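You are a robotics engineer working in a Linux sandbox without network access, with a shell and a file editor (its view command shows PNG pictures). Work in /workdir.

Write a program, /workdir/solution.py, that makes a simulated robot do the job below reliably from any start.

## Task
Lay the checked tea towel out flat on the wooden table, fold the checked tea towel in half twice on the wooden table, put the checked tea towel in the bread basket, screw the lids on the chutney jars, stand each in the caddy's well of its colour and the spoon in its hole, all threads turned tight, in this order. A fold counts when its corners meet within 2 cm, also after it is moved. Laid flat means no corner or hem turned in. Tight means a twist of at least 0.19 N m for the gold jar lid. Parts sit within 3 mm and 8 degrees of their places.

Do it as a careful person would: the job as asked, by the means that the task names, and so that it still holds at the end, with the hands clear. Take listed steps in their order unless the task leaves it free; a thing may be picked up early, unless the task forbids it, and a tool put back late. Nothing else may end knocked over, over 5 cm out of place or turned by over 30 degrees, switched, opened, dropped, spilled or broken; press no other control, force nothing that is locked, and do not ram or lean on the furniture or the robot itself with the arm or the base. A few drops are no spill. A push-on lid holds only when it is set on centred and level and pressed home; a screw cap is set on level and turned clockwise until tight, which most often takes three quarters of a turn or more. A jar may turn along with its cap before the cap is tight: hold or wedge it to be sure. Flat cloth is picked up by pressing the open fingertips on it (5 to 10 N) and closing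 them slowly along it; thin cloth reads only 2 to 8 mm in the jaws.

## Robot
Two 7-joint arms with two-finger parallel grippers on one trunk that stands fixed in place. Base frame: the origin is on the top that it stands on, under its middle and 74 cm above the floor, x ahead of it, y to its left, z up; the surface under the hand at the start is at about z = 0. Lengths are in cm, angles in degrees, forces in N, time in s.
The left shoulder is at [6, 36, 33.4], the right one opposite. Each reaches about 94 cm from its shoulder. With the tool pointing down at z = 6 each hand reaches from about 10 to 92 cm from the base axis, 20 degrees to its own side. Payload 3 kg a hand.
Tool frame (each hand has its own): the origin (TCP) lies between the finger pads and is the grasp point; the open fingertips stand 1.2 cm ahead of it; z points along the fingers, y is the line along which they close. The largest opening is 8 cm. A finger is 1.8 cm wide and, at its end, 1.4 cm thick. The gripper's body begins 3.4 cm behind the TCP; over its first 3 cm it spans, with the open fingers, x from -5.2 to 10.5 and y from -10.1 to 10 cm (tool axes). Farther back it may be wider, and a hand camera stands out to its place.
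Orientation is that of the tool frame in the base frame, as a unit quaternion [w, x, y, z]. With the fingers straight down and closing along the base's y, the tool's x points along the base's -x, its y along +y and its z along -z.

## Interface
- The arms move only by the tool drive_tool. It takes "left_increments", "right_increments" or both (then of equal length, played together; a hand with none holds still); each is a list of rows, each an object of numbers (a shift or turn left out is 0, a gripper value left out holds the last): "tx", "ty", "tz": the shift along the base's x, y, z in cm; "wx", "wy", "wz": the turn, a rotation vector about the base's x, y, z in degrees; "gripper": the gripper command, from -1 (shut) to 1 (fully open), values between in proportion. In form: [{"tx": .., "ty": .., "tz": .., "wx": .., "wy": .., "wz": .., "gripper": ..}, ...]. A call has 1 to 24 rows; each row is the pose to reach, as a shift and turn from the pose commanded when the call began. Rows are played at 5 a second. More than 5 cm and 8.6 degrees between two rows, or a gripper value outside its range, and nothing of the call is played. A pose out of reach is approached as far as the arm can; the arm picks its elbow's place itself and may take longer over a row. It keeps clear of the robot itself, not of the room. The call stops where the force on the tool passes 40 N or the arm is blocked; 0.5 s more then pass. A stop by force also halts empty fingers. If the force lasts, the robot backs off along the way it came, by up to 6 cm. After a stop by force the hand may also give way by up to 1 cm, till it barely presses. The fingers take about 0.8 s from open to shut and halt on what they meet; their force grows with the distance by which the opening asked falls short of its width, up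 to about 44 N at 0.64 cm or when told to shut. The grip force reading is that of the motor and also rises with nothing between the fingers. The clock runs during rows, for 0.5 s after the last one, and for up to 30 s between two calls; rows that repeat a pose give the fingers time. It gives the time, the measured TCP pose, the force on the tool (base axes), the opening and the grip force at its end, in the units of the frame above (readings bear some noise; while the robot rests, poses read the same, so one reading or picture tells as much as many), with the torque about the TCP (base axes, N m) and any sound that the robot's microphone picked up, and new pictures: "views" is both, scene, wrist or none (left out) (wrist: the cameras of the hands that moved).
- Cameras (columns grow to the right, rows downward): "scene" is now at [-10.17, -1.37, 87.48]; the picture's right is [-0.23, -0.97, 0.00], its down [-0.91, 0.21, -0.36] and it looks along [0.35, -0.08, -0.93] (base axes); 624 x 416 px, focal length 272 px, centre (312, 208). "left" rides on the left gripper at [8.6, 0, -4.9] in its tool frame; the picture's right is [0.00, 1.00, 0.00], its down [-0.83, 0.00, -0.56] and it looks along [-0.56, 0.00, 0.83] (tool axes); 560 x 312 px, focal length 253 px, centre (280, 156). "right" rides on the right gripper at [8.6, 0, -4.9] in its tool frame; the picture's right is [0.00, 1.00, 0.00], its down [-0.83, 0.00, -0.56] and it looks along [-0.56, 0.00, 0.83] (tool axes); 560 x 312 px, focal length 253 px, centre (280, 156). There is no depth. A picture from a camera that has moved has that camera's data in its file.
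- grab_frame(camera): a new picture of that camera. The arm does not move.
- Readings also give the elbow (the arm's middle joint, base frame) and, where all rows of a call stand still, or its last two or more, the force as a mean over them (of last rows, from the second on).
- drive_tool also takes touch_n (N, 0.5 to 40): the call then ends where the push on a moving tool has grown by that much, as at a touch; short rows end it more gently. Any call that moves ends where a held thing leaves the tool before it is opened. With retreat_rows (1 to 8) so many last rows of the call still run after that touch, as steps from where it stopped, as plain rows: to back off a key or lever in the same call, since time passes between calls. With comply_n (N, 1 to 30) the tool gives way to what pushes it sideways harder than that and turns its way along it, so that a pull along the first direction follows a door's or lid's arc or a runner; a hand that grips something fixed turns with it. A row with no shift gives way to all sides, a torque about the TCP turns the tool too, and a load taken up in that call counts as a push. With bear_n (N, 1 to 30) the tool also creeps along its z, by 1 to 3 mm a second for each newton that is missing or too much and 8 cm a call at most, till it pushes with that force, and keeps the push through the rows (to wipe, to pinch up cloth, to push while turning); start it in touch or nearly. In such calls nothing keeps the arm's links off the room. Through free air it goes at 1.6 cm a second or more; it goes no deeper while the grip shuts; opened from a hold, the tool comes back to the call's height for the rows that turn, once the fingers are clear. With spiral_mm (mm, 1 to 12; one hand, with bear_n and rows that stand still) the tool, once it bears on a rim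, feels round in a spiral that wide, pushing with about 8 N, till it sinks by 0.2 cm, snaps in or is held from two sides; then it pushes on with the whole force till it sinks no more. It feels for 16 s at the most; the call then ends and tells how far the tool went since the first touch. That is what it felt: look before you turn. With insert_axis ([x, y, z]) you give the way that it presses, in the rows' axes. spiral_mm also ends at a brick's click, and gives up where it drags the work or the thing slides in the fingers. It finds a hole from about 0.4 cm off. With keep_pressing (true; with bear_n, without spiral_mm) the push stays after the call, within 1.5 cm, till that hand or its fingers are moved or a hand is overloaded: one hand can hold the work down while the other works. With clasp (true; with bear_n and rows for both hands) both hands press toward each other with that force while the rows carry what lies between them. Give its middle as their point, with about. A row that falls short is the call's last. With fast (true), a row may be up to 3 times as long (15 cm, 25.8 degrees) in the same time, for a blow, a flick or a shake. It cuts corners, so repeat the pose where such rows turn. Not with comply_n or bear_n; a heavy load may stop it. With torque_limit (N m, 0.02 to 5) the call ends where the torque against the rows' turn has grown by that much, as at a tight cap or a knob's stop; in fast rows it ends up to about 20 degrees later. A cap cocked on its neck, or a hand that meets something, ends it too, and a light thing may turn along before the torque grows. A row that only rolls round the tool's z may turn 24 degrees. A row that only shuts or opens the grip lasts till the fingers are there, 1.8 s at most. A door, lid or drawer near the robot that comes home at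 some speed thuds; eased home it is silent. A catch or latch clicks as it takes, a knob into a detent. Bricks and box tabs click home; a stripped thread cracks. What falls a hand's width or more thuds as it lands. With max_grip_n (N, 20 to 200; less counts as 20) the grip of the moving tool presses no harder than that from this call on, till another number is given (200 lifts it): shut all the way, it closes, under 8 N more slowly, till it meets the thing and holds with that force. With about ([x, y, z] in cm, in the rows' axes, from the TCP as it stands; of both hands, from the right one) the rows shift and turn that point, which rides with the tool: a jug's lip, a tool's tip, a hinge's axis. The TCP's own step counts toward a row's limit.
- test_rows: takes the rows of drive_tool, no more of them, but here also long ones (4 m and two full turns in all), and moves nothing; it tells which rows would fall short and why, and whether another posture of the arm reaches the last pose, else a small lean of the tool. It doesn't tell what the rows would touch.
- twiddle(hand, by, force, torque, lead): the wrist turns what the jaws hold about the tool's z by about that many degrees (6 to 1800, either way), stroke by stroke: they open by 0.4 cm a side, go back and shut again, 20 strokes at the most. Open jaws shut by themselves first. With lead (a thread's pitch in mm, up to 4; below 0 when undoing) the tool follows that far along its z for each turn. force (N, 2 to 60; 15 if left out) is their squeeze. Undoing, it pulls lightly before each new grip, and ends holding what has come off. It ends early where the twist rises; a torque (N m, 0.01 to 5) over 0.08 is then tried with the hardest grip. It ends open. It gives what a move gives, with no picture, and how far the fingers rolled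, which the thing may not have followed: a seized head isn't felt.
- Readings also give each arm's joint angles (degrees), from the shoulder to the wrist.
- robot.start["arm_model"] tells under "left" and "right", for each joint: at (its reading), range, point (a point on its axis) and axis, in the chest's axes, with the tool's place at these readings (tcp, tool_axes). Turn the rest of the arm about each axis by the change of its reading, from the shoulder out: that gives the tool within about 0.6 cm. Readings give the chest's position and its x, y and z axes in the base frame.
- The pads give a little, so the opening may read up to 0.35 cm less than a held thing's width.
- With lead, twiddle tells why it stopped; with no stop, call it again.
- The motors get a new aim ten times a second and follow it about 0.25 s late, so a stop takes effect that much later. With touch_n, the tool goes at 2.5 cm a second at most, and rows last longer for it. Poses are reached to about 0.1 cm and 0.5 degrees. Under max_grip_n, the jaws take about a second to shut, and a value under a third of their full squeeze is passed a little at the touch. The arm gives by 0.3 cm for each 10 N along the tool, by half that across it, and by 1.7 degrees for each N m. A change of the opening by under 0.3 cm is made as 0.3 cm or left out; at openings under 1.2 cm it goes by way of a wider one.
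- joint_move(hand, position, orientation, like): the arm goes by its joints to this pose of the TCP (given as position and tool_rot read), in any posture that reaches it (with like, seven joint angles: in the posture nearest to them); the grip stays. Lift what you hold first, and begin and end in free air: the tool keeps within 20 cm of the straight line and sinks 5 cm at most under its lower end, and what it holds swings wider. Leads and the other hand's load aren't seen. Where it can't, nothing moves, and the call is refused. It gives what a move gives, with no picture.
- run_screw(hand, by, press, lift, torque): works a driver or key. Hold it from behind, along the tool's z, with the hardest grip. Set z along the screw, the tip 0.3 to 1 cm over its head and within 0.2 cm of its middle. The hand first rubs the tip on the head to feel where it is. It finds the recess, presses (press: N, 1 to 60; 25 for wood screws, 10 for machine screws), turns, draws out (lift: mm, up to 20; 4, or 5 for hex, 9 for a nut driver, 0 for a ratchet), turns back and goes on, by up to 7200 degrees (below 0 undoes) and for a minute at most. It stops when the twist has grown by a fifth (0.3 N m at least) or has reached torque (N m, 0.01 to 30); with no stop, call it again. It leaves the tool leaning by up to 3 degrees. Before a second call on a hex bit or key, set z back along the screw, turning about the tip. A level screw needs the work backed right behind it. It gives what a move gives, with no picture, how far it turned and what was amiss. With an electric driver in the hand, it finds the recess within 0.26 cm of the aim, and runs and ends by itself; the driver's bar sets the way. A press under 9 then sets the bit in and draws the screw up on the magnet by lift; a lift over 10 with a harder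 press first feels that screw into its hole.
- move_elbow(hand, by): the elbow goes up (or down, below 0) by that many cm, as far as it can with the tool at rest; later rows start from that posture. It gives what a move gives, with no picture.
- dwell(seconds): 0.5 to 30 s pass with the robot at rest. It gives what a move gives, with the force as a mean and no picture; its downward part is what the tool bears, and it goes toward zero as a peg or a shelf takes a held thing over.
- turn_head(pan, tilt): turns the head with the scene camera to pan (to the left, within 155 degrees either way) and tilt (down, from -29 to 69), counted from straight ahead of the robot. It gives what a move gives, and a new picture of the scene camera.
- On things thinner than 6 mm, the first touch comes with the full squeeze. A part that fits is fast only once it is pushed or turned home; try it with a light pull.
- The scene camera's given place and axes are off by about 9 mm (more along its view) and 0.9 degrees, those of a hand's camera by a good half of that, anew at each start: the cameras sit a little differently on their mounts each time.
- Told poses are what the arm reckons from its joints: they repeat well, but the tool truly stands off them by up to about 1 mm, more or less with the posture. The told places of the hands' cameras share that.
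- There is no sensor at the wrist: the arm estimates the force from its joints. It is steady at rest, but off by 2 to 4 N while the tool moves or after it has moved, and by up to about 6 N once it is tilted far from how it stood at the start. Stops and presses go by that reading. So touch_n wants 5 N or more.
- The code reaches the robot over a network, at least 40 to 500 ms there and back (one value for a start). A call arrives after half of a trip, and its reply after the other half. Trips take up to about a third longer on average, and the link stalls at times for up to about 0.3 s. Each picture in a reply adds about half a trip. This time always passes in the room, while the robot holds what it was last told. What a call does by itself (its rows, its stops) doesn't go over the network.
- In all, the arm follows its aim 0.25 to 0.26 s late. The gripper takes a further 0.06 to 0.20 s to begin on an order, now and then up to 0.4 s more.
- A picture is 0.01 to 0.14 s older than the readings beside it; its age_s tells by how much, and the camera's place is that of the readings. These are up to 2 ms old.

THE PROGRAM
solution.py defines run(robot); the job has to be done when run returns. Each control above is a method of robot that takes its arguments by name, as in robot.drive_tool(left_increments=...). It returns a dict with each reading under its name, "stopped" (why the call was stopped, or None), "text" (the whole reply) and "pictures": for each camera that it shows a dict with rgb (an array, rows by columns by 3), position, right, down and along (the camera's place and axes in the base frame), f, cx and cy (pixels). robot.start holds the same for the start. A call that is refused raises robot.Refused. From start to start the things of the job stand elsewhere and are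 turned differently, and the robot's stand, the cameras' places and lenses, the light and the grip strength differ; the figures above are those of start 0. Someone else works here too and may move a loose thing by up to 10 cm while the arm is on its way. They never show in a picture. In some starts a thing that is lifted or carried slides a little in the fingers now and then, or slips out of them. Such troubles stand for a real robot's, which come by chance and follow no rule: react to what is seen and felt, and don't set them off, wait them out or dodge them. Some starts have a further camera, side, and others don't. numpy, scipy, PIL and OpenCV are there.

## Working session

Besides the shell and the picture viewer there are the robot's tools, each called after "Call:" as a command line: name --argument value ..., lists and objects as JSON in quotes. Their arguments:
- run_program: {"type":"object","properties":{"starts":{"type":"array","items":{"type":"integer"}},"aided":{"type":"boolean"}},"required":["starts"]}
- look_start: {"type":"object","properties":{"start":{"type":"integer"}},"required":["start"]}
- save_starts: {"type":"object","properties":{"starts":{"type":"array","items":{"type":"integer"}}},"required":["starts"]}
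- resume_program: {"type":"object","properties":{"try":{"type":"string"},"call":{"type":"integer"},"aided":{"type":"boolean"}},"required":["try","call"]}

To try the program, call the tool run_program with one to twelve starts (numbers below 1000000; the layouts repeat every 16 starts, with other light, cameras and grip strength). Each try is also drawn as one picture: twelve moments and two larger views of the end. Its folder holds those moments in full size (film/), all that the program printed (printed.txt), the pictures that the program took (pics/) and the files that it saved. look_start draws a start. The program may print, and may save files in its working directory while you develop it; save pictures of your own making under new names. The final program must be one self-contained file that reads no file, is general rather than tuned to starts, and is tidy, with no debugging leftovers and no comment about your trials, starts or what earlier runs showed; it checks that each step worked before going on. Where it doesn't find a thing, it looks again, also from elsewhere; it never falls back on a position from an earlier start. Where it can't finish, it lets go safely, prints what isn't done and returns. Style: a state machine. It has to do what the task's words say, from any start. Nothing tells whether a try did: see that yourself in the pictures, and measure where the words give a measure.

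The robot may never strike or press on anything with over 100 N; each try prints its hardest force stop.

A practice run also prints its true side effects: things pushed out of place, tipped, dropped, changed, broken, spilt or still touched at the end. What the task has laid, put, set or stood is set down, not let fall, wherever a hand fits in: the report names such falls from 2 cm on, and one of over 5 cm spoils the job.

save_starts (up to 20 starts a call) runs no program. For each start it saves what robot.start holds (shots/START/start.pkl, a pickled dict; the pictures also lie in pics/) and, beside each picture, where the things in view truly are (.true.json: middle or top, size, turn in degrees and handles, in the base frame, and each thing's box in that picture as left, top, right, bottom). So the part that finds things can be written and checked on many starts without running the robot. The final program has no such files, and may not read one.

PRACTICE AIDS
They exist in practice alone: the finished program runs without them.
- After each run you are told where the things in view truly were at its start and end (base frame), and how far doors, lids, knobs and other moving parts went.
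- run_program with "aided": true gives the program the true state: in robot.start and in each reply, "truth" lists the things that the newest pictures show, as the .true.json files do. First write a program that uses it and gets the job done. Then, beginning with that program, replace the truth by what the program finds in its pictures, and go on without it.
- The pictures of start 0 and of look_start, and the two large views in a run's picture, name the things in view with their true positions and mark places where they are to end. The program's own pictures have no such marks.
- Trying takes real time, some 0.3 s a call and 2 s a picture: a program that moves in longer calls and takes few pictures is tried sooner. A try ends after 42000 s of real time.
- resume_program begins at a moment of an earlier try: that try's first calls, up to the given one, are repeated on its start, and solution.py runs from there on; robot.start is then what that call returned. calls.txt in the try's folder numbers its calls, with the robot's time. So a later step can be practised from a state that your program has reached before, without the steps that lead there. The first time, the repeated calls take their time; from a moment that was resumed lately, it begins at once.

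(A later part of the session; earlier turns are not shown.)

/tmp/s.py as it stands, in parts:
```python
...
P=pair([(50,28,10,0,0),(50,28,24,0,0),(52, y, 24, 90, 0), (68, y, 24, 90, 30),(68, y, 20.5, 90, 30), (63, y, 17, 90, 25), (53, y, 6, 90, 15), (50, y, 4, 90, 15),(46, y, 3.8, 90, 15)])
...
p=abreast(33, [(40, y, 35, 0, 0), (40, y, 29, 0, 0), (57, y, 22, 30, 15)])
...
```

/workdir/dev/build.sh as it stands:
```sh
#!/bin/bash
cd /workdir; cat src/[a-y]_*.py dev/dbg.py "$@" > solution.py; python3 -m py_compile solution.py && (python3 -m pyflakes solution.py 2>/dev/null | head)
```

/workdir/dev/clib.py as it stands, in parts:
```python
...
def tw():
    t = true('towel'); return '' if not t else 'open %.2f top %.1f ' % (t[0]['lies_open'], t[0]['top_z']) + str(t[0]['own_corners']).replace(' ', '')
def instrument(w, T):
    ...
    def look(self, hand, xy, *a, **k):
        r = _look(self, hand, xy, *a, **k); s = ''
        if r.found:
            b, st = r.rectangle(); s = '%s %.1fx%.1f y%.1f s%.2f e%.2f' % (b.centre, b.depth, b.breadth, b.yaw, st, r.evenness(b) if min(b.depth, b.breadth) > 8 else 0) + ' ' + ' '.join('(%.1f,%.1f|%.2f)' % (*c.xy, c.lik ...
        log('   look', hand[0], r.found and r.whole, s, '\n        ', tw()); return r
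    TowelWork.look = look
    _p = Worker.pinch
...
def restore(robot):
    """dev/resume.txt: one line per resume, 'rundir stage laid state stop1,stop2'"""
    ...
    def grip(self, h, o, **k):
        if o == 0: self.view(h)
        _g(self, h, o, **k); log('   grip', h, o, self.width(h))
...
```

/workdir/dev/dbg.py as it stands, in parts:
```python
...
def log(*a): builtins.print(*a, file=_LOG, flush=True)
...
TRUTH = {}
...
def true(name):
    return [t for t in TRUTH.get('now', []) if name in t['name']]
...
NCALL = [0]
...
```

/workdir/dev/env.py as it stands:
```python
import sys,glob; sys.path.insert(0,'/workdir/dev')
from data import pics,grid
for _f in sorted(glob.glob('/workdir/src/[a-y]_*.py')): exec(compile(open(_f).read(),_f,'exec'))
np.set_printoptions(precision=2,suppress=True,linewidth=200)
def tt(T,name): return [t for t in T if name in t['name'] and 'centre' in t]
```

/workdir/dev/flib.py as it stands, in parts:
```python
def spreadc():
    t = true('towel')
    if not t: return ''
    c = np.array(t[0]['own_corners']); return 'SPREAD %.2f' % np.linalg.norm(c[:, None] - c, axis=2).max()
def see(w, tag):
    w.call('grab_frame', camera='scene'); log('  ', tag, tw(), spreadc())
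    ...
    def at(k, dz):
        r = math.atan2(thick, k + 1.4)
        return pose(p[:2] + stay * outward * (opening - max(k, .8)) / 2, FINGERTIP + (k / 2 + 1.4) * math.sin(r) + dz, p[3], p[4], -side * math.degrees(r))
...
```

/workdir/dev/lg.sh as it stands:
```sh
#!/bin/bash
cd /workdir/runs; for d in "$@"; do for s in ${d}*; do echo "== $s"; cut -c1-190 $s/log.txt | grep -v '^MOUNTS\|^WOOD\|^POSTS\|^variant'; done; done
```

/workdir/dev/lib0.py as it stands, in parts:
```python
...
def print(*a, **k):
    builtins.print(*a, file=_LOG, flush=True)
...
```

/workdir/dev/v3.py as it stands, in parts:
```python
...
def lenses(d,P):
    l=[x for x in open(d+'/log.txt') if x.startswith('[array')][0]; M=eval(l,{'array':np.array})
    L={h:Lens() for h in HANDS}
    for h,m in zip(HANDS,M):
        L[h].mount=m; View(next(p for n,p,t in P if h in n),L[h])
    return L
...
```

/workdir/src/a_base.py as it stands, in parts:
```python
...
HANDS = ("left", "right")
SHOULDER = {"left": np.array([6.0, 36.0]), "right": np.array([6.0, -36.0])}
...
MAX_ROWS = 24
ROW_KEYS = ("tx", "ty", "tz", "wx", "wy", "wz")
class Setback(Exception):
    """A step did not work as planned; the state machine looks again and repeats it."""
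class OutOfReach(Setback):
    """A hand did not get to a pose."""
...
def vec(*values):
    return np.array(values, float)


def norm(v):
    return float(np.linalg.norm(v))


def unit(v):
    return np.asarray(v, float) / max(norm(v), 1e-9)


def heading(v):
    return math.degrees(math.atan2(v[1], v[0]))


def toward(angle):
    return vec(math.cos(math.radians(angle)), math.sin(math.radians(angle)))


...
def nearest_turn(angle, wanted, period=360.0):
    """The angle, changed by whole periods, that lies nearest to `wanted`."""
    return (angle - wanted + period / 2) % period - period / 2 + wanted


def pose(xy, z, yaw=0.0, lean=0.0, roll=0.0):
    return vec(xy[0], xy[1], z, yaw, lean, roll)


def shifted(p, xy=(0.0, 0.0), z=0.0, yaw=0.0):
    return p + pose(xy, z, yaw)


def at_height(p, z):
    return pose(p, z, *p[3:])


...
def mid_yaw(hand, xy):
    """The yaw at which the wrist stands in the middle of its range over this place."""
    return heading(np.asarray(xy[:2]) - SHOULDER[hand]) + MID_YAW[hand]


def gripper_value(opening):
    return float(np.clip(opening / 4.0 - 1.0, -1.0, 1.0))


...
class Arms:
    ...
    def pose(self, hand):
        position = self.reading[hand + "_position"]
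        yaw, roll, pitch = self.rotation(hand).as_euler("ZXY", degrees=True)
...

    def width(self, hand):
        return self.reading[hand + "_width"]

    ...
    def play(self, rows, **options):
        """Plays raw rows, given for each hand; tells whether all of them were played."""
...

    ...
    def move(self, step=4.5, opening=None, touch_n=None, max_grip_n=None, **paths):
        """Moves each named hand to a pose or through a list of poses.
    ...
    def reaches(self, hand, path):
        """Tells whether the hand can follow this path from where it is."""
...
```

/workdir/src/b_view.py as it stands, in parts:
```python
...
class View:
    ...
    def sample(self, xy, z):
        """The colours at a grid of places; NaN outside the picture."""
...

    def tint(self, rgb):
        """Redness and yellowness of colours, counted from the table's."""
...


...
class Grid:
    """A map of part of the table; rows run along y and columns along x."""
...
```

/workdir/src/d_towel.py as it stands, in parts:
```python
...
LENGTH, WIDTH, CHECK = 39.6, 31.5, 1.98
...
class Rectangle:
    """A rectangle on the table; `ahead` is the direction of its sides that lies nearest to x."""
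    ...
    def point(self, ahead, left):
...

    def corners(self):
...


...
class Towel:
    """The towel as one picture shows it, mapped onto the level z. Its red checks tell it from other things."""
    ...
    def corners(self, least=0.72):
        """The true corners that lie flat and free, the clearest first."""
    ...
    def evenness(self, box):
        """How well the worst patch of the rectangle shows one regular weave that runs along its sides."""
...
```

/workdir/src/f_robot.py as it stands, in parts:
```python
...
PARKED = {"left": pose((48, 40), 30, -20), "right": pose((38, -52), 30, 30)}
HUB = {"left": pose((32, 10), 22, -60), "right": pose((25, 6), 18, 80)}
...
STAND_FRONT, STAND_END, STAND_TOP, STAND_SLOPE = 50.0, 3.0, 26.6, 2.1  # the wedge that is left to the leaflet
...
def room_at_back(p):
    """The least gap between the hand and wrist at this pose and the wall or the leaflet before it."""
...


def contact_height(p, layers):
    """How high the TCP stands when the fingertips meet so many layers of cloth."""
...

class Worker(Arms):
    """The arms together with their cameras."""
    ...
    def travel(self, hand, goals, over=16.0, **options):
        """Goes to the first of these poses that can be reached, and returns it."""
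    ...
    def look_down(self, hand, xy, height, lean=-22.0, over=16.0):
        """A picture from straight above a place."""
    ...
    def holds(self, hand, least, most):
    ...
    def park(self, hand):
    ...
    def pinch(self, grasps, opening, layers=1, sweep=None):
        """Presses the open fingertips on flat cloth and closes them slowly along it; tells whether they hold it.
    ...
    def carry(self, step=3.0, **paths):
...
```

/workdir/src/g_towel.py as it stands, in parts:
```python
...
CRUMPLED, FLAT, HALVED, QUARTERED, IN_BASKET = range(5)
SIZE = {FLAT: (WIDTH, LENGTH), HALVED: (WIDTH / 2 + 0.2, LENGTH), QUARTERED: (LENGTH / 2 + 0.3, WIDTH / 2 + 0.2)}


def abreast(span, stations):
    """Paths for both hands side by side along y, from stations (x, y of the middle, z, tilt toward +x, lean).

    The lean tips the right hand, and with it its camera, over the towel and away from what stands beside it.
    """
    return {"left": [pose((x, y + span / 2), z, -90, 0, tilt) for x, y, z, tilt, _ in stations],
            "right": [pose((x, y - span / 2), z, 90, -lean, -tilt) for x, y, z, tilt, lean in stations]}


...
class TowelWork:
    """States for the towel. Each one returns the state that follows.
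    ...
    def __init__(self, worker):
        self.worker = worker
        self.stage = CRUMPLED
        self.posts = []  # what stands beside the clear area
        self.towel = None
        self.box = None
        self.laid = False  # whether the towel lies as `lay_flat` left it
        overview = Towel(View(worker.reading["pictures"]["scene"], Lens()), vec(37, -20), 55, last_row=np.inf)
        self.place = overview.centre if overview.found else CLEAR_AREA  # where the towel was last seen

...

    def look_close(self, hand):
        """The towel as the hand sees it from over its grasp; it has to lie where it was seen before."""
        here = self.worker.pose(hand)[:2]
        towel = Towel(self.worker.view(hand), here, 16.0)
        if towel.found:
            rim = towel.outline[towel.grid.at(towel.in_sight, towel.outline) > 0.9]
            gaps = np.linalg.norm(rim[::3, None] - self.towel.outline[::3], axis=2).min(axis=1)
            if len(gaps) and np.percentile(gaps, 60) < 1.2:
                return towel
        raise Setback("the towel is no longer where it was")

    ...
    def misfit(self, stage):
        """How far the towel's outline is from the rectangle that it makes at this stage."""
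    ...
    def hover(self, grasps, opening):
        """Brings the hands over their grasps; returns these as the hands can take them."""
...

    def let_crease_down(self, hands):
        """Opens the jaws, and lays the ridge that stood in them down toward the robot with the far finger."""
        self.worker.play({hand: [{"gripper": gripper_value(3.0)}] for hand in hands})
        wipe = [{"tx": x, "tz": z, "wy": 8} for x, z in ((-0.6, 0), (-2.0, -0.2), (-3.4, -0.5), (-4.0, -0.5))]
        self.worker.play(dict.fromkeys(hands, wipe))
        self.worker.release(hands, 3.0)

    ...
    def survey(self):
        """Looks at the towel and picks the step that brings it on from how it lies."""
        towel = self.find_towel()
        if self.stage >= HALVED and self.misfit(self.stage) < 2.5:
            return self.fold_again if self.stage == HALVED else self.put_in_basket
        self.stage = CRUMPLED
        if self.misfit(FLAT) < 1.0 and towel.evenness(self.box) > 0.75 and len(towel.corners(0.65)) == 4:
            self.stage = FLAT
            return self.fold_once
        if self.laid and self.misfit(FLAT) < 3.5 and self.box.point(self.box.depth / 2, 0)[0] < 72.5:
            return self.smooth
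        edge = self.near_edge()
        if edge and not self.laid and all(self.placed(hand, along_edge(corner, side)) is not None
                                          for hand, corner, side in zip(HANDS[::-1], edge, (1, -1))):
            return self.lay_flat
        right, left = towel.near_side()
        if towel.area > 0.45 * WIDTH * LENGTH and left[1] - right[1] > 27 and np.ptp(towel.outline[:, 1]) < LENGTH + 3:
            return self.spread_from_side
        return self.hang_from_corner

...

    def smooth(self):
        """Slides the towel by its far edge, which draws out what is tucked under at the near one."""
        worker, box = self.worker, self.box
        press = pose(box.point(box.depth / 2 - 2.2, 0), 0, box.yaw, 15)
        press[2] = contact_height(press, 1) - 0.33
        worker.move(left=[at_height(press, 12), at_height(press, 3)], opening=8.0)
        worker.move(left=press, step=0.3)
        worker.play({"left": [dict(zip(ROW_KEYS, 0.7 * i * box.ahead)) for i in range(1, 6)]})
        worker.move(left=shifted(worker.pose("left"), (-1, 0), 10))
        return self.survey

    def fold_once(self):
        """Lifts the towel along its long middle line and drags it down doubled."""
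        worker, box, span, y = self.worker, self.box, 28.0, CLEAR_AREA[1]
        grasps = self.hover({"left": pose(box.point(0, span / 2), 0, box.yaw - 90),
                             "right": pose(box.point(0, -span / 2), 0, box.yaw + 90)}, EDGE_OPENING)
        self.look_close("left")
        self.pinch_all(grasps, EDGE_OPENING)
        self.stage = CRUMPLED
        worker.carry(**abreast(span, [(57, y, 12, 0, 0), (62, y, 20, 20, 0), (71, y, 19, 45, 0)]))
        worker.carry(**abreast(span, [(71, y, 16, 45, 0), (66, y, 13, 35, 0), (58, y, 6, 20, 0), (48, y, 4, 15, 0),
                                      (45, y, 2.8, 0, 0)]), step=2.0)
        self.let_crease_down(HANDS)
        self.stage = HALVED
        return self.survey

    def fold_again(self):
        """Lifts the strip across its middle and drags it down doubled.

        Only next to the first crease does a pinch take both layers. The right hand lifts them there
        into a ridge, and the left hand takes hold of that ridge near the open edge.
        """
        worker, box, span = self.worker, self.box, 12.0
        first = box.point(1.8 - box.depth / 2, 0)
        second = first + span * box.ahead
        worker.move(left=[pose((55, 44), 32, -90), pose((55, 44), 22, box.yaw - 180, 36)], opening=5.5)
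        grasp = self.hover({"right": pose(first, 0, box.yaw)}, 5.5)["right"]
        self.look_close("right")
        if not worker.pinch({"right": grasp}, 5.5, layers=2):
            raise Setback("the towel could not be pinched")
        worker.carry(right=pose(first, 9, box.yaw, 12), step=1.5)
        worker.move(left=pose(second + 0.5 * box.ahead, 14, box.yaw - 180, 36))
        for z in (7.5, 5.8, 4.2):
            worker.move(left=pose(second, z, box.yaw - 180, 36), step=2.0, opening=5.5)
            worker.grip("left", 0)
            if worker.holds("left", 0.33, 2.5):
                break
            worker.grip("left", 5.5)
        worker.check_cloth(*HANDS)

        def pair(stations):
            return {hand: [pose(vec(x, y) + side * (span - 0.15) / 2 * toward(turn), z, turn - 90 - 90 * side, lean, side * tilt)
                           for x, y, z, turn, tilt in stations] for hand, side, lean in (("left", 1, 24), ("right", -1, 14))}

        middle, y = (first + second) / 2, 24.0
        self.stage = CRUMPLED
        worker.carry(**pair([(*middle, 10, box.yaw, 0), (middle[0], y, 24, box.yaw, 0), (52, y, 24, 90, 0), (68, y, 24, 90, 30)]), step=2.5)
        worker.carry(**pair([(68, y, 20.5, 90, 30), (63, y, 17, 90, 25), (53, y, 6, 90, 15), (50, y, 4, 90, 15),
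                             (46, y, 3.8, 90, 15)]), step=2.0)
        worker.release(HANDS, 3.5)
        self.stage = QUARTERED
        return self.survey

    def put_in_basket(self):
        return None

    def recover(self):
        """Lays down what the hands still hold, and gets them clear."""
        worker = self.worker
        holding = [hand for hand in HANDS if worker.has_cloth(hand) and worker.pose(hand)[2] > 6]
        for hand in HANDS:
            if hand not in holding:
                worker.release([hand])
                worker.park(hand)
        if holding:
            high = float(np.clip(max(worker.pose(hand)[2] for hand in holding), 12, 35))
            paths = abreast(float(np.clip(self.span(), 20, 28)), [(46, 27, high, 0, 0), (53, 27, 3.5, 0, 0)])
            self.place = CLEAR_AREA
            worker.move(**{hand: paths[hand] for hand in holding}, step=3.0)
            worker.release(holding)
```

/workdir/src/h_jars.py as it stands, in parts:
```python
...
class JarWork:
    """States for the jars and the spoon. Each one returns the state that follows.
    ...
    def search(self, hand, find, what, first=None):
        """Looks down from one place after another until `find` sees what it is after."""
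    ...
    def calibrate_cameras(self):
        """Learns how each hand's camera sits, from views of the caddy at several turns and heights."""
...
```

View /tmp/m.png

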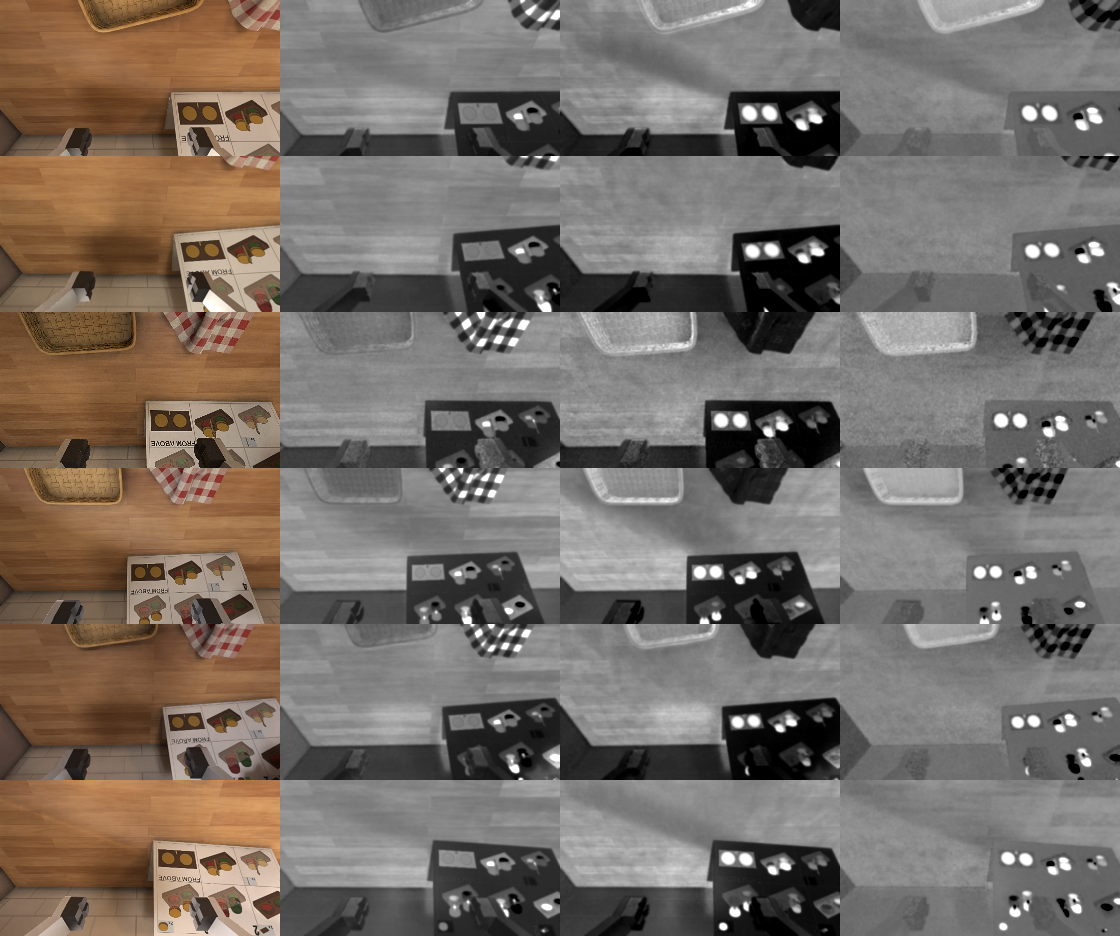

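```bash
cd /workdir && cat > src/e_basket.py <<'E'


# ---------------------------------------------------------------- finding the basket

BASKET_LENGTH, BASKET_WIDTH, BASKET_RIM, BASKET_FLOOR = 28.0, 23.0, 3.8, 0.5


def find_basket(view, near, reach):
    """The basket's rim as a rectangle, or None. Wicker is more golden than the table and all else on it."""
    grid = Grid(near - reach - 19, near + reach + 19, 0.25)
    red, yellow = view.tint(view.sample(grid.xy, BASKET_RIM))
    known = np.nan_to_num(yellow, nan=-1.0) > -0.2
    gold = np.where(known, np.clip((yellow - red) / 0.12, 0, 1) - 0.5, 0).astype(np.float32)

    def band(yaw, offset):
        """Points along the rim's straight parts, so far outside its edge."""
        along, across = (np.linspace(2.5 - size / 2, size / 2 - 2.5, 24) for size in (BASKET_LENGTH, BASKET_WIDTH))
        box = Rectangle(np.zeros(2), yaw, BASKET_LENGTH, BASKET_WIDTH)
        return np.array([box.point(along, side * (BASKET_WIDTH / 2 + offset)) for side in (-1, 1)]
                        + [box.point(side * (BASKET_LENGTH / 2 + offset), across) for side in (-1, 1)])

    def best_place(yaw):
        kernel = np.zeros((161, 161), np.float32)
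        for offset in (-0.7, -0.3, 0.3, 0.7):
            columns, rows = np.rint(band(yaw, offset) / grid.cell).astype(int).reshape(-1, 2).T + 80
            np.add.at(kernel, (rows, columns), -np.sign(offset))
        score = cv2.filter2D(gold, -1, kernel, borderType=cv2.BORDER_CONSTANT)
        best = np.unravel_index(score.argmax(), score.shape)
        return score[best], yaw, tuple(grid.xy[best])

    rough = max(map(best_place, range(-90, 90, 4)))[1]
    _, yaw, centre = max(map(best_place, range(rough - 3, rough + 4)))
    sides = (grid.at(gold, centre + band(yaw, -0.5)) - grid.at(gold, centre + band(yaw, 0.7))).mean(axis=1)
    if min(sides[:2].max(), sides[2:].max()) < 0.45 or norm(centre - near) > reach:
        return None
    return Rectangle(vec(*centre), yaw, BASKET_LENGTH, BASKET_WIDTH)
E
python - <<'E'
s=open('/workdir/src/g_towel.py').read()
a=s.index("    def fold_again(self):"); b=s.index("    def recover(self):")
new='''    def fold_again(self):
        """Lifts the strip across its middle and drags it down doubled.

        Only next to the first crease does a pinch take both layers. The right hand lifts them there
        into a ridge, and the left hand takes hold of that ridge near the open edge. The hands stay
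        tilted and come down on a shallow line, so that no layer gathers slack.
        """
        worker, box, span, tilt = self.worker, self.box, 12.3, 44
        first = box.point(1.3 - box.depth / 2, -0.25)
        second = first + span * box.ahead
        worker.move(left=[pose((55, 44), 32, -90), pose((55, 44), 22, box.yaw - 180, 36)], opening=5.5)
        grasp = self.hover({"right": pose(first, 0, box.yaw)}, 5.5)["right"]
        self.look_close("right")
        if not worker.pinch({"right": grasp}, 5.5, layers=2):
            raise Setback("the towel could not be pinched")
        worker.carry(right=pose(first, 4.5, box.yaw, 12), step=1.5)
        worker.move(left=[pose(second + 0.5 * box.ahead, 14, box.yaw - 180, 36), pose(second, 4.8, box.yaw - 180, 36)], step=3.0)
        for z in (8.0, 10.0, 12.0):
            worker.carry(right=pose(first, z, box.yaw, 12), step=1.0)
            worker.grip("left", 0)
            if worker.holds("left", 0.37, 2.5):
                break
            worker.grip("left", 5.5)
        else:
            worker.carry(right=pose(first, 2.5, box.yaw), step=1.5)
            raise Setback("the towel's ridge could not be grasped")

        def pair(stations):
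            return {hand: [pose(vec(x, y) + side * (span - 0.15) / 2 * toward(turn), z, turn - 90 - 90 * side, lean, side * tilt)
                           for x, y, z, turn, tilt in stations] for hand, side, lean in (("left", 1, 24), ("right", -1, 14))}

        middle, y = (first + second) / 2, 24.0
        self.stage = CRUMPLED
        worker.carry(**pair([(*middle, 10, box.yaw, 0), (middle[0], y, 24, box.yaw, 0), (52, y, 24, 90, 0),
                             (72.5, y, 21.5, 90, tilt)]), step=2.5)
        worker.carry(**pair([(x, y, z, 90, tilt) for x, z in ((70.5, 19.3), (63, 18), (57.5, 15), (52.5, 10), (49, 6.3))]), step=2.0)
        worker.grip(HANDS, 2.5)
        worker.move(**pair([(48, y, 8, 90, tilt), (48, y, 15, 90, 0)]))
        self.stage = QUARTERED
        return self.survey

    def put_in_basket(self):
        """Takes the towel by its last crease, hangs it beside the basket and trails it in over the rim."""
        worker, box, opening = self.worker, self.box, 6.5
        worker.park("left")
        self.look_at_basket()
        grasp = pose(box.point(5.0 - opening / 2 - box.depth / 2, 0), 0, box.yaw + 90)
        grasp = self.hover({"right": grasp}, opening)["right"]
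        self.look_close("right")
        if not worker.pinch({"right": grasp}, opening, layers=4, sweep=box.ahead) or worker.width("right") < 0.38:
            raise Setback("the pinch did not take all layers")
        held = worker.pose("right")
        worker.carry(right=[shifted(at_height(held, 16), 3 * box.ahead), pose(held[:2] + 6 * box.ahead, 27, 90, 0, -20)], step=2.5)
        worker.carry(right=[pose((38, 5), 27, 80, 0, -45), pose((36, -45), 27, -20, 0, -45)])
        worker.carry(right=self.way_into_basket()[:2])
        self.basket = find_basket(worker.view("right"), self.basket.centre, 13) or self.basket
        path = self.way_into_basket()
        worker.carry(right=path[1:], step=2.0)
        worker.grip("right", 2.5)
        away = shifted(path[-1], 1.5 * self.basket.ahead, 2.5)
        worker.move(right=[away, at_height(away, 20)])
        return self.check_basket

    def way_into_basket(self):
        """The first pose is over the basket. Where the hand has to lean, it stays aside by as much as that skews the towel."""
        stations = [(0, 27, 45, 1), (-14, 27, 45, 1), (-14, 20.5, 45, 1), (-9, 19.5, 45, 1), (-3, 15, 45, 0.5),
                    (4.5, 8.5, 42, 0), (8.8, 6.3, 40, 0)]
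        for lean in (0, 8, 15, 22):
            path = [pose(self.basket.point(ahead, -min(z, 20) * math.sin(math.radians(share * lean))), z,
                         self.basket.yaw - 90, -share * lean, -tilt) for ahead, z, tilt, share in stations]
            if self.worker.reaches("right", path):
                return path
        raise OutOfReach("the basket is out of reach")

    def check_basket(self):
        towel = Towel(self.look_at_basket(), self.basket.centre, z=BASKET_FLOOR + 1.0)
        if towel.found:
            self.place = towel.centre
            local = (towel.outline - self.basket.centre) @ np.array([self.basket.ahead, self.basket.left]).T
            if (np.abs(local) < (BASKET_LENGTH / 2, BASKET_WIDTH / 2)).all():
                self.stage = IN_BASKET
                return None
        raise Setback("the towel does not lie inside the basket")

'''
s=s[:a]+new+s[b:]
s=s.replace('''    def look_close(self, hand):''','''    def look_at_basket(self):
        """Looks down from one place after another till the basket is seen from above; returns that view."""
        places = [vec(25, -55), vec(30, -75), vec(30, -30), vec(50, -70)]
        places = places if self.basket is None else [self.basket.centre] + places
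        while places:
            xy = places.pop(0)
            with contextlib.suppress(OutOfReach):
                view = self.worker.look_down("right", xy, 42, -26.0, over=22.0)
                self.basket = find_basket(view, xy, 22)
                if self.basket is not None:
                    return view
        raise Setback("the basket is not to be seen")

    def look_close(self, hand):''')
s=s.replace("        self.box = None\n","        self.box = None\n        self.basket = None\n")
s=s.replace('''"left": pose(box.point(0, span / 2), 0, box.yaw - 90),
                             "right": pose(box.point(0, -span / 2)''','''"left": pose(box.point(0.4, span / 2), 0, box.yaw - 90),
                             "right": pose(box.point(0.4, -span / 2)''')
s=s.replace('''"""Lifts the towel along its long middle line and drags it down doubled."""''','''"""Lifts the towel along its long middle line and drags it down doubled.

        The upper half is left a little short, since the second fold swings it outward.
        """''')
s=s.replace("HALVED: (WIDTH / 2 + 0.2, LENGTH)","HALVED: (WIDTH / 2 + 0.6, LENGTH)").replace("WIDTH / 2 + 0.2)}","WIDTH / 2 + 0.6)}")
open('/workdir/src/g_towel.py','w').write(s)
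E
cat > src/z_main.py <<'E'


# ---------------------------------------------------------------- the state machine

def work_through(work, state, restart, patience):
    """Runs states till one returns None. After a setback it recovers and goes on from `restart`."""
    for _ in range(patience):
        try:
            state = state()
        except Setback as setback:
            print(f"{state.__name__}: {setback}")
            with contextlib.suppress(Setback):
                work.recover()
            state = restart
        if state is None:
            return True
    return False


def run(robot):
    worker = Worker(robot)
    towel, jars = TowelWork(worker), JarWork(worker)

    def get_ready():
        jars.calibrate_cameras()
        jars.search("left", jars.take_stock, "a jar, a lid or the caddy")
        towel.posts = [(*xy, *size) for xy in jars.jars.values() for size in ((5.0, 2.7), (2.7, 5.7))]

    for work, state, patience in ((jars, get_ready, 4), (towel, towel.survey, 70), (jars, jars.choose_step, 60)):
        if not work_through(work, state, state, patience):
            with contextlib.suppress(Setback):
                work.recover()
            break
    for hand in HANDS:
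        with contextlib.suppress(Setback):
            worker.park(hand)
    undone = towel.undone() + jars.undone()
    print("Not done: " + "; ".join(undone) + "." if undone else "The job is done.")
E
cat dev/c1.py; cat dev/j3.py | head -60
```

```text
def run(robot):
    w = Worker(robot); J = JarWork(w); T = TowelWork(w); instrument(w, T)
    J.calibrate_cameras(); log('MOUNTS', [l.mount.tolist() for l in w.lenses.values()]); log('WOOD', [l.wood.tolist() for l in w.lenses.values()])
    J.search("left", J.take_stock, "jars"); T.posts = [(*xy, 5.0, 2.7) for xy in J.jars.values()] + [(*xy, 2.7, 5.7) for xy in J.jars.values()]
    log('POSTS', np.array(T.posts).tolist())
    machine(w, T, T.survey, 20)
def run(robot):
    w = Worker(robot); J = JarWork(w); fails = 0
    _fd = Worker.feel_down
    def fd(self, hand, z, **k):
        r = _fd(self, hand, z, **k); log('    feel', hand[0], self.pose(hand)[:4], 'aim %.2f' % z); return r
    Worker.feel_down = fd
    _pl = JarWork.press_on_lid
    def pl(self, jar):
        r = _pl(self, jar); log('    press %.2f' % r); return r
    JarWork.press_on_lid = pl
    def cal():
        J.calibrate_cameras(); log([l.mount for l in w.lenses.values()]); return J.choose_step
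    state = cal
    while state and fails < 5:
        if state.__name__ != 'choose_step': log(state.__name__, J.colour, w.reading['time_s'], J.spoon_tip if J.spoon_tip is not None else '')
        try: state = state()
        except Setback as e:
            log('SETBACK', state.__name__, e); fails += 1
            try: J.recover()
            except Setback as e: log('SETBACK in recover', e)
            state = state if state is cal else J.choose_step
    log('end', J.undone(), w.reading['time_s'], round(time.time() - _T0))
    pickle.dump(TRUTH.get('all'), open('truth.pkl', 'wb'))
```

```bash
cd /workdir && cat > dev/full.py <<'E'
_run, _wt = run, work_through
def hook(cls, name, after=None):
    f = getattr(cls, name)
    def g(self, *a, **k):
        log(name, getattr(self, 'colour', ''), self.worker.reading['time_s'], 'call', NCALL[0])
        try: r = f(self, *a, **k)
        except Setback as e: log('SETBACK', e); raise
        if after: after(self)
        return r
    g.__name__ = name; setattr(cls, name, g)
def hooks():
    instrument(None, None)
    for n in 'survey hang_from_corner stretch_diagonal spread_from_edge spread_from_side lay_flat smooth fold_once fold_again recover'.split(): hook(TowelWork, n)
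    hook(TowelWork, 'put_in_basket'); hook(TowelWork, 'check_basket', lambda T: log('   BASKET', T.basket.centre, T.basket.yaw, tw(), spreadc()))
    for n in 'take_spoon cap_jar screw_lid reseat_lid stand_jar stand_spoon check_result recover'.split(): hook(JarWork, n)
    _g = Worker.grip
    def grip(self, h, o, **k):
        _g(self, h, o, **k)
        if o == 0: log('   grip', h, self.width(h))
    Worker.grip = grip
    _fb = find_basket
    def fb(view, near, reach):
        r = _fb(view, near, reach); t = [x for x in true('basket') if 'centre' in x]
        log('   basket', r and (r.centre, r.yaw), t and (t[0]['centre'][:2], t[0]['yaw'] + 90)); return r
    globals()['find_basket'] = fb
def work_through(work, state, *a):
    if isinstance(work, TowelWork):
        w = work.worker; log('MOUNTS', [l.mount.tolist() for l in w.lenses.values()]); log('WOOD', [l.wood.tolist() for l in w.lenses.values()]); log('POSTS', np.array(work.posts).tolist())
    return _wt(work, state, *a)
def run(robot):
    hooks()
    try: _run(robot)
    finally:
        log('end call', NCALL[0], round(time.time() - _T0)); pickle.dump(TRUTH.get('all'), open('truth.pkl', 'wb'))
E
python - <<'E'
s=open('/workdir/dev/clib.py').read()
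s=s.replace("log('   look', hand[0], r.found and r.whole, s, '\\n        ', tw()); return r","log('   look', hand[0], r.found and r.whole, s, '\\n        ', tw(), spreadc() if self.stage > 2 else ''); return r")
open('/workdir/dev/clib.py','w').write(s)
E
cat > dev/r5.py <<'E'
def run(robot):
    hooks(); globals()['instrument'] = lambda *a: None
    w, J, T, spec = restore(robot)
    try: exec(' '.join(spec) or '_wt(T, T.survey, T.survey, 8)')
    except Setback as e: log("SETBACK", e)
    log('end call', NCALL[0])
E
cat > dev/resume.txt <<'E'
057_start4 0 1 139
E
echo 0 > dev/variant.txt; dev/build.sh dev/clib.py dev/flib.py src/z_main.py dev/full.py dev/r5.py
```

```text
(no output)
```

Call:
resume_program --try "057_start4" --call 139 --aided true

```text
start 4: the program ran to its end; ended at 333 s after 44 calls; force stops 0; side effects: none; picture: runs/078_start4/film.png
truly, at the start (base frame, cm): checked tea towel middle [22.6, -24.2, 1.8], its own corners [[19.6, -16.6, 0.1], [14.1, -22.2, 2.0], [29.0, -35.4, 0.3], [36.9, -20.6, 0.1]], 31% lying open; wooden table top [36.9, -26.2, 0.0], turned -90.0 degrees; bread basket top [20.5, -56.4, 0.5], turned -84.0 degrees; wooden caddy middle [23.6, 2.9, 1.2], turned -89.0 degrees; cilantro chutney jar middle [30.8, 17.1, 3.0], turned -97.0 degrees; tomato chutney jar middle [23.0, 18.1, 3.0], turned -97.0 degrees; chutney spoon middle [18.8, 15.4, 6.3], turned -97.0 degrees; gold jar lid middle [15.3, 19.1, 1.1], turned -97.0 degrees; gold jar lid middle [7.6, 20.1, 1.1], turned -97.0 degrees; leaflet middle [64.7, -18.5, 13.3], turned -90.0 degrees; bread basket middle [20.5, -56.4, 2.0], turned -84.0 degrees
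truly, at the end (base frame, cm): checked tea towel middle [59.1, 28.2, 0.1], its own corners [[43.6, 9.0, 0.1], [74.6, 8.4, 0.1], [74.4, 48.0, 0.1], [43.6, 47.8, 0.1]], 100% lying open; wooden table top [36.9, -26.2, 0.0], turned -90.0 degrees; wooden caddy middle [23.6, 2.9, 1.2], turned -89.0 degrees; cilantro chutney jar middle [30.8, 17.1, 3.0], turned -97.0 degrees; tomato chutney jar middle [23.0, 18.1, 3.0], turned -97.0 degrees; chutney spoon middle [18.8, 15.4, 6.3], turned -97.0 degrees; gold jar lid middle [15.3, 19.1, 1.1], turned -97.0 degrees; gold jar lid middle [7.6, 20.1, 1.1], turned -97.0 degrees; bread basket middle [20.5, -56.4, 2.0], turned -84.0 degrees
fold_once: the right hand cannot reach [59.3, 14.2, 13.0, 89.6, -8.0, 0.0]
fold_once: the right hand cannot reach [59.4, 14.2, 13.0, 89.7, -8.0, 0.0]
fold_once: the right hand cannot reach [59.4, 14.2, 13.0, 89.6, -8.0, 0.0]
fold_once: the right hand cannot reach [59.4, 14.2, 13.0, 89.6, -8.0, 0.0]
```

```bash
cd /workdir && dev/lg.sh 078
```

```text
== 078_start4
['057_start4', '0', '1', '139']
survey  265.3 call 139
   look l True [59.03 28.2 ] 31.9x39.3 y-0.4 s0.51 e0.91 (74.7,47.7|0.88) (43.5,48.2|0.88) (74.3,8.3|0.87) (43.3,8.4|0.84) 
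         open 1.00 top 1.0 [[43.6,9.0,0.1],[74.6,8.4,0.1],[74.4,48.0,0.1],[43.6,47.8,0.1]] 
fold_once  269.3 call 142
SETBACK the right hand cannot reach [59.3, 14.2, 13.0, 89.6, -8.0, 0.0]
recover  274.8 call 144
survey  283.2 call 150
   look l True [59.04 28.2 ] 31.9x39.3 y-0.3 s0.58 e0.92 (74.3,8.3|0.88) (74.7,47.7|0.87) (43.5,48.0|0.85) (43.3,8.4|0.84) 
         open 1.00 top 1.0 [[43.6,9.0,0.1],[74.6,8.4,0.1],[74.4,48.0,0.1],[43.6,47.8,0.1]] 
fold_once  285.8 call 153
SETBACK the right hand cannot reach [59.4, 14.2, 13.0, 89.7, -8.0, 0.0]
recover  291.3 call 155
survey  299.3 call 161
   look l True [59.08 28.19] 31.8x39.3 y-0.4 s0.47 e0.93 (74.7,47.8|0.87) (43.5,48.0|0.87) (74.5,8.3|0.87) (43.3,8.4|0.85) 
         open 1.00 top 1.0 [[43.6,9.0,0.1],[74.6,8.4,0.1],[74.4,48.0,0.1],[43.6,47.8,0.1]] 
fold_once  302.1 call 164
SETBACK the right hand cannot reach [59.4, 14.2, 13.0, 89.6, -8.0, 0.0]
recover  307.4 call 166
survey  315.6 call 172
   look l True [59.07 28.17] 31.9x39.3 y-0.4 s0.53 e0.92 (74.7,47.7|0.88) (74.3,8.3|0.87) (43.5,48.0|0.85) (43.3,8.4|0.84) 
         open 1.00 top 1.0 [[43.6,9.0,0.1],[74.6,8.4,0.1],[74.4,48.0,0.1],[43.6,47.8,0.1]] 
fold_once  319.0 call 175
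SETBACK the right hand cannot reach [59.4, 14.2, 13.0, 89.6, -8.0, 0.0]
recover  324.5 call 177
end call 183
```

```bash
cd /workdir && sed -n 178,200p runs/078_start4/calls.txt | cut -c1-200; cat > /tmp/t.py <<'E'
exec(open('/workdir/dev/env.py').read())
now=PARKED['right']
for goal in (pose((59.4,14.2),13,89.6,-8),pose((58,15),13,90,-8),pose((57,15.5),13,90,0)):
    print('goal room',room_at_back(goal),room_at_back(at_height(goal,1.3)),room_at_back(pose(goal,1.3,goal[3],0)))
    over=13; hand='right'
    rise, arrive = (at_height(p, max(p[2], over)) for p in (now, goal))
    hub = at_height(HUB[hand], max(HUB[hand][2], over))
    aside = shifted(now, 16 * unit(SHOULDER[hand] + (25, 0) - now[:2]), 4)
    for path in ([rise, arrive, goal], [rise, pose(hub, hub[2], *now[3:]), hub, arrive, goal],[shifted(now, z=4), aside, at_height(aside, max(aside[2], over)), arrive, goal]):
        passed = np.concatenate([np.linspace(a, b, 15) for a, b in zip(path, path[1:])]); print(min(map(room_at_back, passed)))
E
python /tmp/t.py
```

```text
178 325.7 s drive_tool
179 326.8 s drive_tool
180 327.1 s test_rows
181 330.5 s drive_tool
182 331.6 s drive_tool
183 332.6 s drive_tool
goal room 1.046476204610796 1.046476204610796 0.2863031047152731
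-4.781811256680162
0.45298415183185725
-2.3675429284556873
goal room 1.8601916252291915 1.8601916252291915 1.0999999999999996
-3.7982441873444857
1.566821562248989
-1.3993238767571667
goal room 1.5999999999999996 1.5999999999999996 1.5999999999999996
-3.0052781768978347
1.5999999999999996
-1.0928883781183307
```

```bash
cd /workdir && python - <<'E'
s=open('/workdir/src/f_robot.py').read()
s=s.replace('''        aside = shifted(now, 16 * unit(SHOULDER[hand] + (25, 0) - now[:2]), 4)
        for path in ([rise, arrive, goal], [rise, pose(hub, hub[2], *now[3:]), hub, arrive, goal],
                     [shifted(now, z=4), aside, at_height(aside, max(aside[2], over)), arrive, goal]):''','''        aside = shifted(now, 16 * unit(SHOULDER[hand] + (25, 0) - now[:2]), 4)
        before = pose((min(goal[0], STAND_FRONT - 8), goal[1]), *arrive[2:])
        for path in ([rise, arrive, goal], [rise, pose(hub, hub[2], *now[3:]), hub, before, arrive, goal],
                     [shifted(now, z=4), aside, at_height(aside, max(aside[2], over)), arrive, goal]):''')
open('/workdir/src/f_robot.py','w').write(s)
s=open('/workdir/src/g_towel.py').read()
a=s.index("    def smooth(self):"); b=s.index("    def fold_once(self):")
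s=s[:a]+'''    def smooth(self):
        """Slides the towel by its far edge, which draws out what is tucked under at the near one."""
        self.slide(self.box.point(self.box.depth / 2 - 2.2, 0), 3.5 * self.box.ahead, 1)
        return self.survey

    def bring_back(self):
        """Slides the towel by its leading side to where the hands can work on it."""
        box = self.box
        shift = PLACE[self.stage] - box.centre
        room = vec(box.depth / 2 - 3.5, box.breadth / 2 - 3.5) / (np.abs([unit(shift) @ box.ahead, unit(shift) @ box.left]) + 1e-6)
        self.slide(box.centre + room.min() * unit(shift), shift, LAYERS[self.stage])
        return self.survey

'''+s[b:]
s=s.replace('''    def let_crease_down(self, hands):''','''    def slide(self, xy, shift, layers):
        """Presses the left hand's open fingertips on the towel here and draws it along."""
        worker = self.worker
        press = pose(xy, 0, nearest_turn(heading(shift), mid_yaw("left", xy), 180), 0)
        press[4] = 15 * math.cos(math.radians(press[3]))
        press[2] = contact_height(press, layers) - 0.3
        worker.travel("left", at_height(press, 3), over=12, opening=8.0)
        worker.move(left=press, step=0.3)
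        count = min(MAX_ROWS, math.ceil(norm(shift) / 0.7))
        worker.play({"left": [dict(zip(ROW_KEYS, shift * i / count)) for i in range(1, count + 1)]})
        worker.move(left=shifted(worker.pose("left"), -unit(shift), 10))
        self.place = self.place + shift

    def let_crease_down(self, hands):''')
s=s.replace('''        if self.stage >= HALVED and self.misfit(self.stage) < 2.5:
            return self.fold_again if self.stage == HALVED else self.put_in_basket
        self.stage = CRUMPLED
        if self.misfit(FLAT) < 1.0 and towel.evenness(self.box) > 0.75 and len(towel.corners(0.65)) == 4:
            self.stage = FLAT
            return self.fold_once
''','''        if self.stage < HALVED or self.misfit(self.stage) > 2.5:
            flat = self.misfit(FLAT) < 1.0 and towel.evenness(self.box) > 0.75 and len(towel.corners(0.65)) == 4
            self.stage = FLAT if flat else CRUMPLED
        if self.stage != CRUMPLED:
            if (np.abs(self.box.centre - PLACE[self.stage]) > LEEWAY).any():
                return self.bring_back
            return {FLAT: self.fold_once, HALVED: self.fold_again, QUARTERED: self.put_in_basket}[self.stage]
''')
s=s.replace('''

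def abreast(''','''LAYERS = {FLAT: 1, HALVED: 2, QUARTERED: 4}
PLACE = {FLAT: vec(56.5, 29.2), HALVED: vec(52, 29.2), QUARTERED: vec(56.5, 24)}  # where its middle should lie
LEEWAY = vec(3.5, 1.7)


def abreast(''',1)
open('/workdir/src/g_towel.py','w').write(s)
E
sed -i 's/lay_flat smooth fold_once/lay_flat smooth bring_back fold_once/' dev/full.py; sed -n 1,16p src/g_towel.py; echo 0 > dev/variant.txt; dev/build.sh dev/clib.py dev/flib.py src/z_main.py dev/full.py dev/r5.py
```

```text
# ---------------------------------------------------------------- the towel

CLEAR_AREA = vec(57.0, 29.2)  # the middle of the free part of the table that both hands reach
HANG_HEIGHT = 53.0
EDGE_INSET, EDGE_OPENING = 3.9, 4.5  # how far inside an edge the inner finger is set, and the jaws' opening
CRUMPLED, FLAT, HALVED, QUARTERED, IN_BASKET = range(5)
SIZE = {FLAT: (WIDTH, LENGTH), HALVED: (WIDTH / 2 + 0.6, LENGTH), QUARTERED: (LENGTH / 2 + 0.3, WIDTH / 2 + 0.6)}
LAYERS = {FLAT: 1, HALVED: 2, QUARTERED: 4}
PLACE = {FLAT: vec(56.5, 29.2), HALVED: vec(52, 29.2), QUARTERED: vec(56.5, 24)}  # where its middle should lie
LEEWAY = vec(3.5, 1.7)


def abreast(span, stations):
    """Paths for both hands side by side along y, from stations (x, y of the middle, z, tilt toward +x, lean).
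```

Call:
resume_program --try "057_start4" --call 139 --aided true

```text
start 4: the program ran to its end; ended at 463 s after 88 calls; force stops 0; side effects: none; picture: runs/079_start4/film.png
truly, at the start (base frame, cm): checked tea towel middle [22.6, -24.2, 1.8], its own corners [[19.6, -16.6, 0.1], [14.1, -22.2, 2.0], [29.0, -35.4, 0.3], [36.9, -20.6, 0.1]], 31% lying open; wooden table top [36.9, -26.2, 0.0], turned -90.0 degrees; bread basket top [20.5, -56.4, 0.5], turned -84.0 degrees; wooden caddy middle [23.6, 2.9, 1.2], turned -89.0 degrees; cilantro chutney jar middle [30.8, 17.1, 3.0], turned -97.0 degrees; tomato chutney jar middle [23.0, 18.1, 3.0], turned -97.0 degrees; chutney spoon middle [18.8, 15.4, 6.3], turned -97.0 degrees; gold jar lid middle [15.3, 19.1, 1.1], turned -97.0 degrees; gold jar lid middle [7.6, 20.1, 1.1], turned -97.0 degrees; leaflet middle [64.7, -18.5, 13.3], turned -90.0 degrees; bread basket middle [20.5, -56.4, 2.0], turned -84.0 degrees
truly, at the end (base frame, cm): checked tea towel middle [58.6, 25.1, 0.5], its own corners [[68.3, 32.6, 0.6], [66.7, 33.4, 0.9], [66.6, 33.4, 0.3], [67.8, 33.0, 0.1]], 25% lying open; wooden table top [36.9, -26.2, 0.0], turned -90.0 degrees; wooden caddy middle [23.6, 2.9, 1.2], turned -89.0 degrees; cilantro chutney jar middle [30.8, 17.1, 3.0], turned -97.0 degrees; tomato chutney jar middle [23.0, 18.1, 3.0], turned -97.0 degrees; chutney spoon middle [18.8, 15.4, 6.3], turned -97.0 degrees; gold jar lid middle [15.3, 19.1, 1.1], turned -97.0 degrees; gold jar lid middle [7.6, 20.1, 1.1], turned -97.0 degrees; bread basket middle [20.5, -56.4, 2.0], turned -84.0 degrees
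put_in_basket: the pinch did not take all layers
put_in_basket: the pinch did not take all layers
```

```bash
cd /workdir && dev/lg.sh 079
```

```text
== 079_start4
['057_start4', '0', '1', '139']
survey  265.3 call 139
   look l True [59.03 28.2 ] 31.9x39.3 y-0.4 s0.51 e0.91 (74.7,47.7|0.88) (43.5,48.2|0.88) (74.3,8.3|0.87) (43.3,8.4|0.84) 
         open 1.00 top 1.0 [[43.6,9.0,0.1],[74.6,8.4,0.1],[74.4,48.0,0.1],[43.6,47.8,0.1]] 
fold_once  269.3 call 142
   pinch l [ 59.53  42.2  -90.42] w0.20 r [59.33 14.2  89.58] w0.20
survey  311.2 call 158
   look l True [51.17 29.47] 16.1x39.5 y0.1 s0.99 e0.86 (42.9,49.0|0.89) (58.0,9.2|0.88) (58.9,49.3|0.86) 
         open 0.49 top 2.1 [[57.9,9.7,0.1],[58.4,9.5,0.3],[58.7,49.0,0.2],[58.5,49.3,0.1]] 
fold_again  320.8 call 163
   pinch r [44.42 29.21  0.1 ] w0.64
   grip left 0.48
survey  377.2 call 181
   look l True [55.91 24.79] 20.2x16.1 y2.4 s0.75 e0.76 (45.4,32.5|0.88) (46.5,16.1|0.87) (65.8,33.2|0.80) 
         open 0.25 top 2.8 [[66.0,32.3,0.5],[65.4,33.1,0.9],[64.1,33.2,0.3],[65.4,32.8,0.1]] SPREAD 2.11
put_in_basket  387.0 call 186
   basket (array([ 20.5 , -56.75]), 7) ([20.5, -56.4], 6.0)
   pinch r [47.59 24.43 92.44] w0.35
SETBACK the pinch did not take all layers
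recover  414.5 call 198
survey  426.1 call 204
   look l True [58.   24.66] 19.8x16.1 y2.9 s1.06 e0.65 (48.4,16.2|0.89) (46.8,31.4|0.84) 
         open 0.24 top 2.8 [[67.7,32.3,0.6],[66.6,33.2,0.9],[65.9,33.2,0.3],[67.1,32.7,0.1]] SPREAD 2.03
put_in_basket  428.9 call 207
   basket (array([ 20.25, -56.5 ]), 6) ([20.5, -56.4], 6.0)
   pinch r [49.85 24.24 92.92] w0.29
SETBACK the pinch did not take all layers
recover  451.5 call 219
end call 227
```

```bash
cd /workdir
python - <<'E'
s=open('/workdir/src/g_towel.py').read()
a=s.index("        worker, box, span, tilt = self.worker"); b=s.index("    def put_in_basket(self):")
s=s[:a]+'''        worker, box, span, tilt = self.worker, self.box, 12.3, 44
        first = box.point(1.3 - box.depth / 2, -0.45)
        second = first + span * box.ahead
        worker.move(left=[pose((55, 44), 32, -90), pose((55, 44), 22, box.yaw - 180, 24)], opening=7.0)
        grasp = self.hover({"right": pose(first, 0, box.yaw)}, 5.5)["right"]
        self.look_close("right")
        if not worker.pinch({"right": grasp}, 5.5, layers=2):
            raise Setback("the towel could not be pinched")
        worker.carry(right=pose(first, 4.5, box.yaw, 14), step=1.5)
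        worker.move(left=[pose(second + 3 * box.ahead, 12, box.yaw - 180, 24), pose(second, 6, box.yaw - 180, 24),
                          pose(second, P['low'], box.yaw - 180, 24)], step=2.5)
        worker.carry(right=pose(first, P['lift'], box.yaw, 14), step=1.0)
        worker.view("left")
        worker.play({"left": [{"gripper": gripper_value(w), "tz": 0.001 * w} for w in (6, 5, 4, 3, 2, 1, 0, 0)]})
        worker.view("left"); log('   w', worker.width('left'))
        if not worker.holds("left", 0.33, 2.5):
            worker.carry(right=pose(first, 2.5, box.yaw), step=1.5)
            raise Setback("the towel's ridge could not be grasped")

        def pair(stations):
            return {hand: [pose(vec(x, y) + side * (span - 0.15) / 2 * toward(turn), z + dz, turn - 90 - 90 * side, lean, side * tilt)
                           for x, y, z, turn, tilt in stations] for hand, side, lean, dz in (("left", 1, 24, -P['dz']), ("right", -1, 14, 0))}

        middle, y = (first + second) / 2, 24.0
        self.stage = CRUMPLED
        worker.carry(**pair([(*middle, 8, box.yaw, 0), (middle[0], y, 24, box.yaw, 0)]), step=2.5); see(worker, 'hang0')
        worker.carry(**pair([(52, y, 24, 90, 0), (72.5, y, 21.5, 90, tilt)]), step=2.5); see(worker, 'hang')
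        worker.carry(**pair([(x, y, z, 90, tilt) for x, z in ((70.5, 19.0), (63, 17.7), (57.5, 15), (52.5, 10), (49, 6.3 + P['dz']))]), step=2.0)
        worker.grip(HANDS, 2.5)
        worker.move(**pair([(48, y, 9, 90, tilt), (48, y, 15, 90, 0)]))
        self.stage = QUARTERED
        return self.survey

'''+s[b:]
s=s.replace("self.worker, self.box, 6.5\n","self.worker, self.box, P['op']\n").replace("box.point(5.0 - opening / 2","box.point(P['inset'] - opening / 2").replace(' or worker.width("right") < 0.38','')
s=s.replace("pose((36, -45), 27, -20, 0, -45)])","pose((36, -45), 27, -20, 0, -45)]); see(worker, 'hang')")
open('/workdir/src/g_towel.py','w').write(s)
E
echo "P = dict(low=2.2, lift=7, dz=0.8, op=6.5, inset=5.0)" >> dev/flib.py
cat > dev/resume.txt <<'E'
079_start4 2 1 163 _wt(T,T.survey,T.survey,5)
079_start4 2 1 163 P.update(low=2.0,lift=5.5,dz=.3,op=5,inset=3.9);_wt(T,T.survey,T.survey,5)
079_start4 3 1 186 _wt(T,T.survey,T.survey,3)
E
echo 0 > dev/variant.txt; dev/build.sh dev/clib.py dev/flib.py src/z_main.py dev/full.py dev/r5.py
```

```text
(no output)
```

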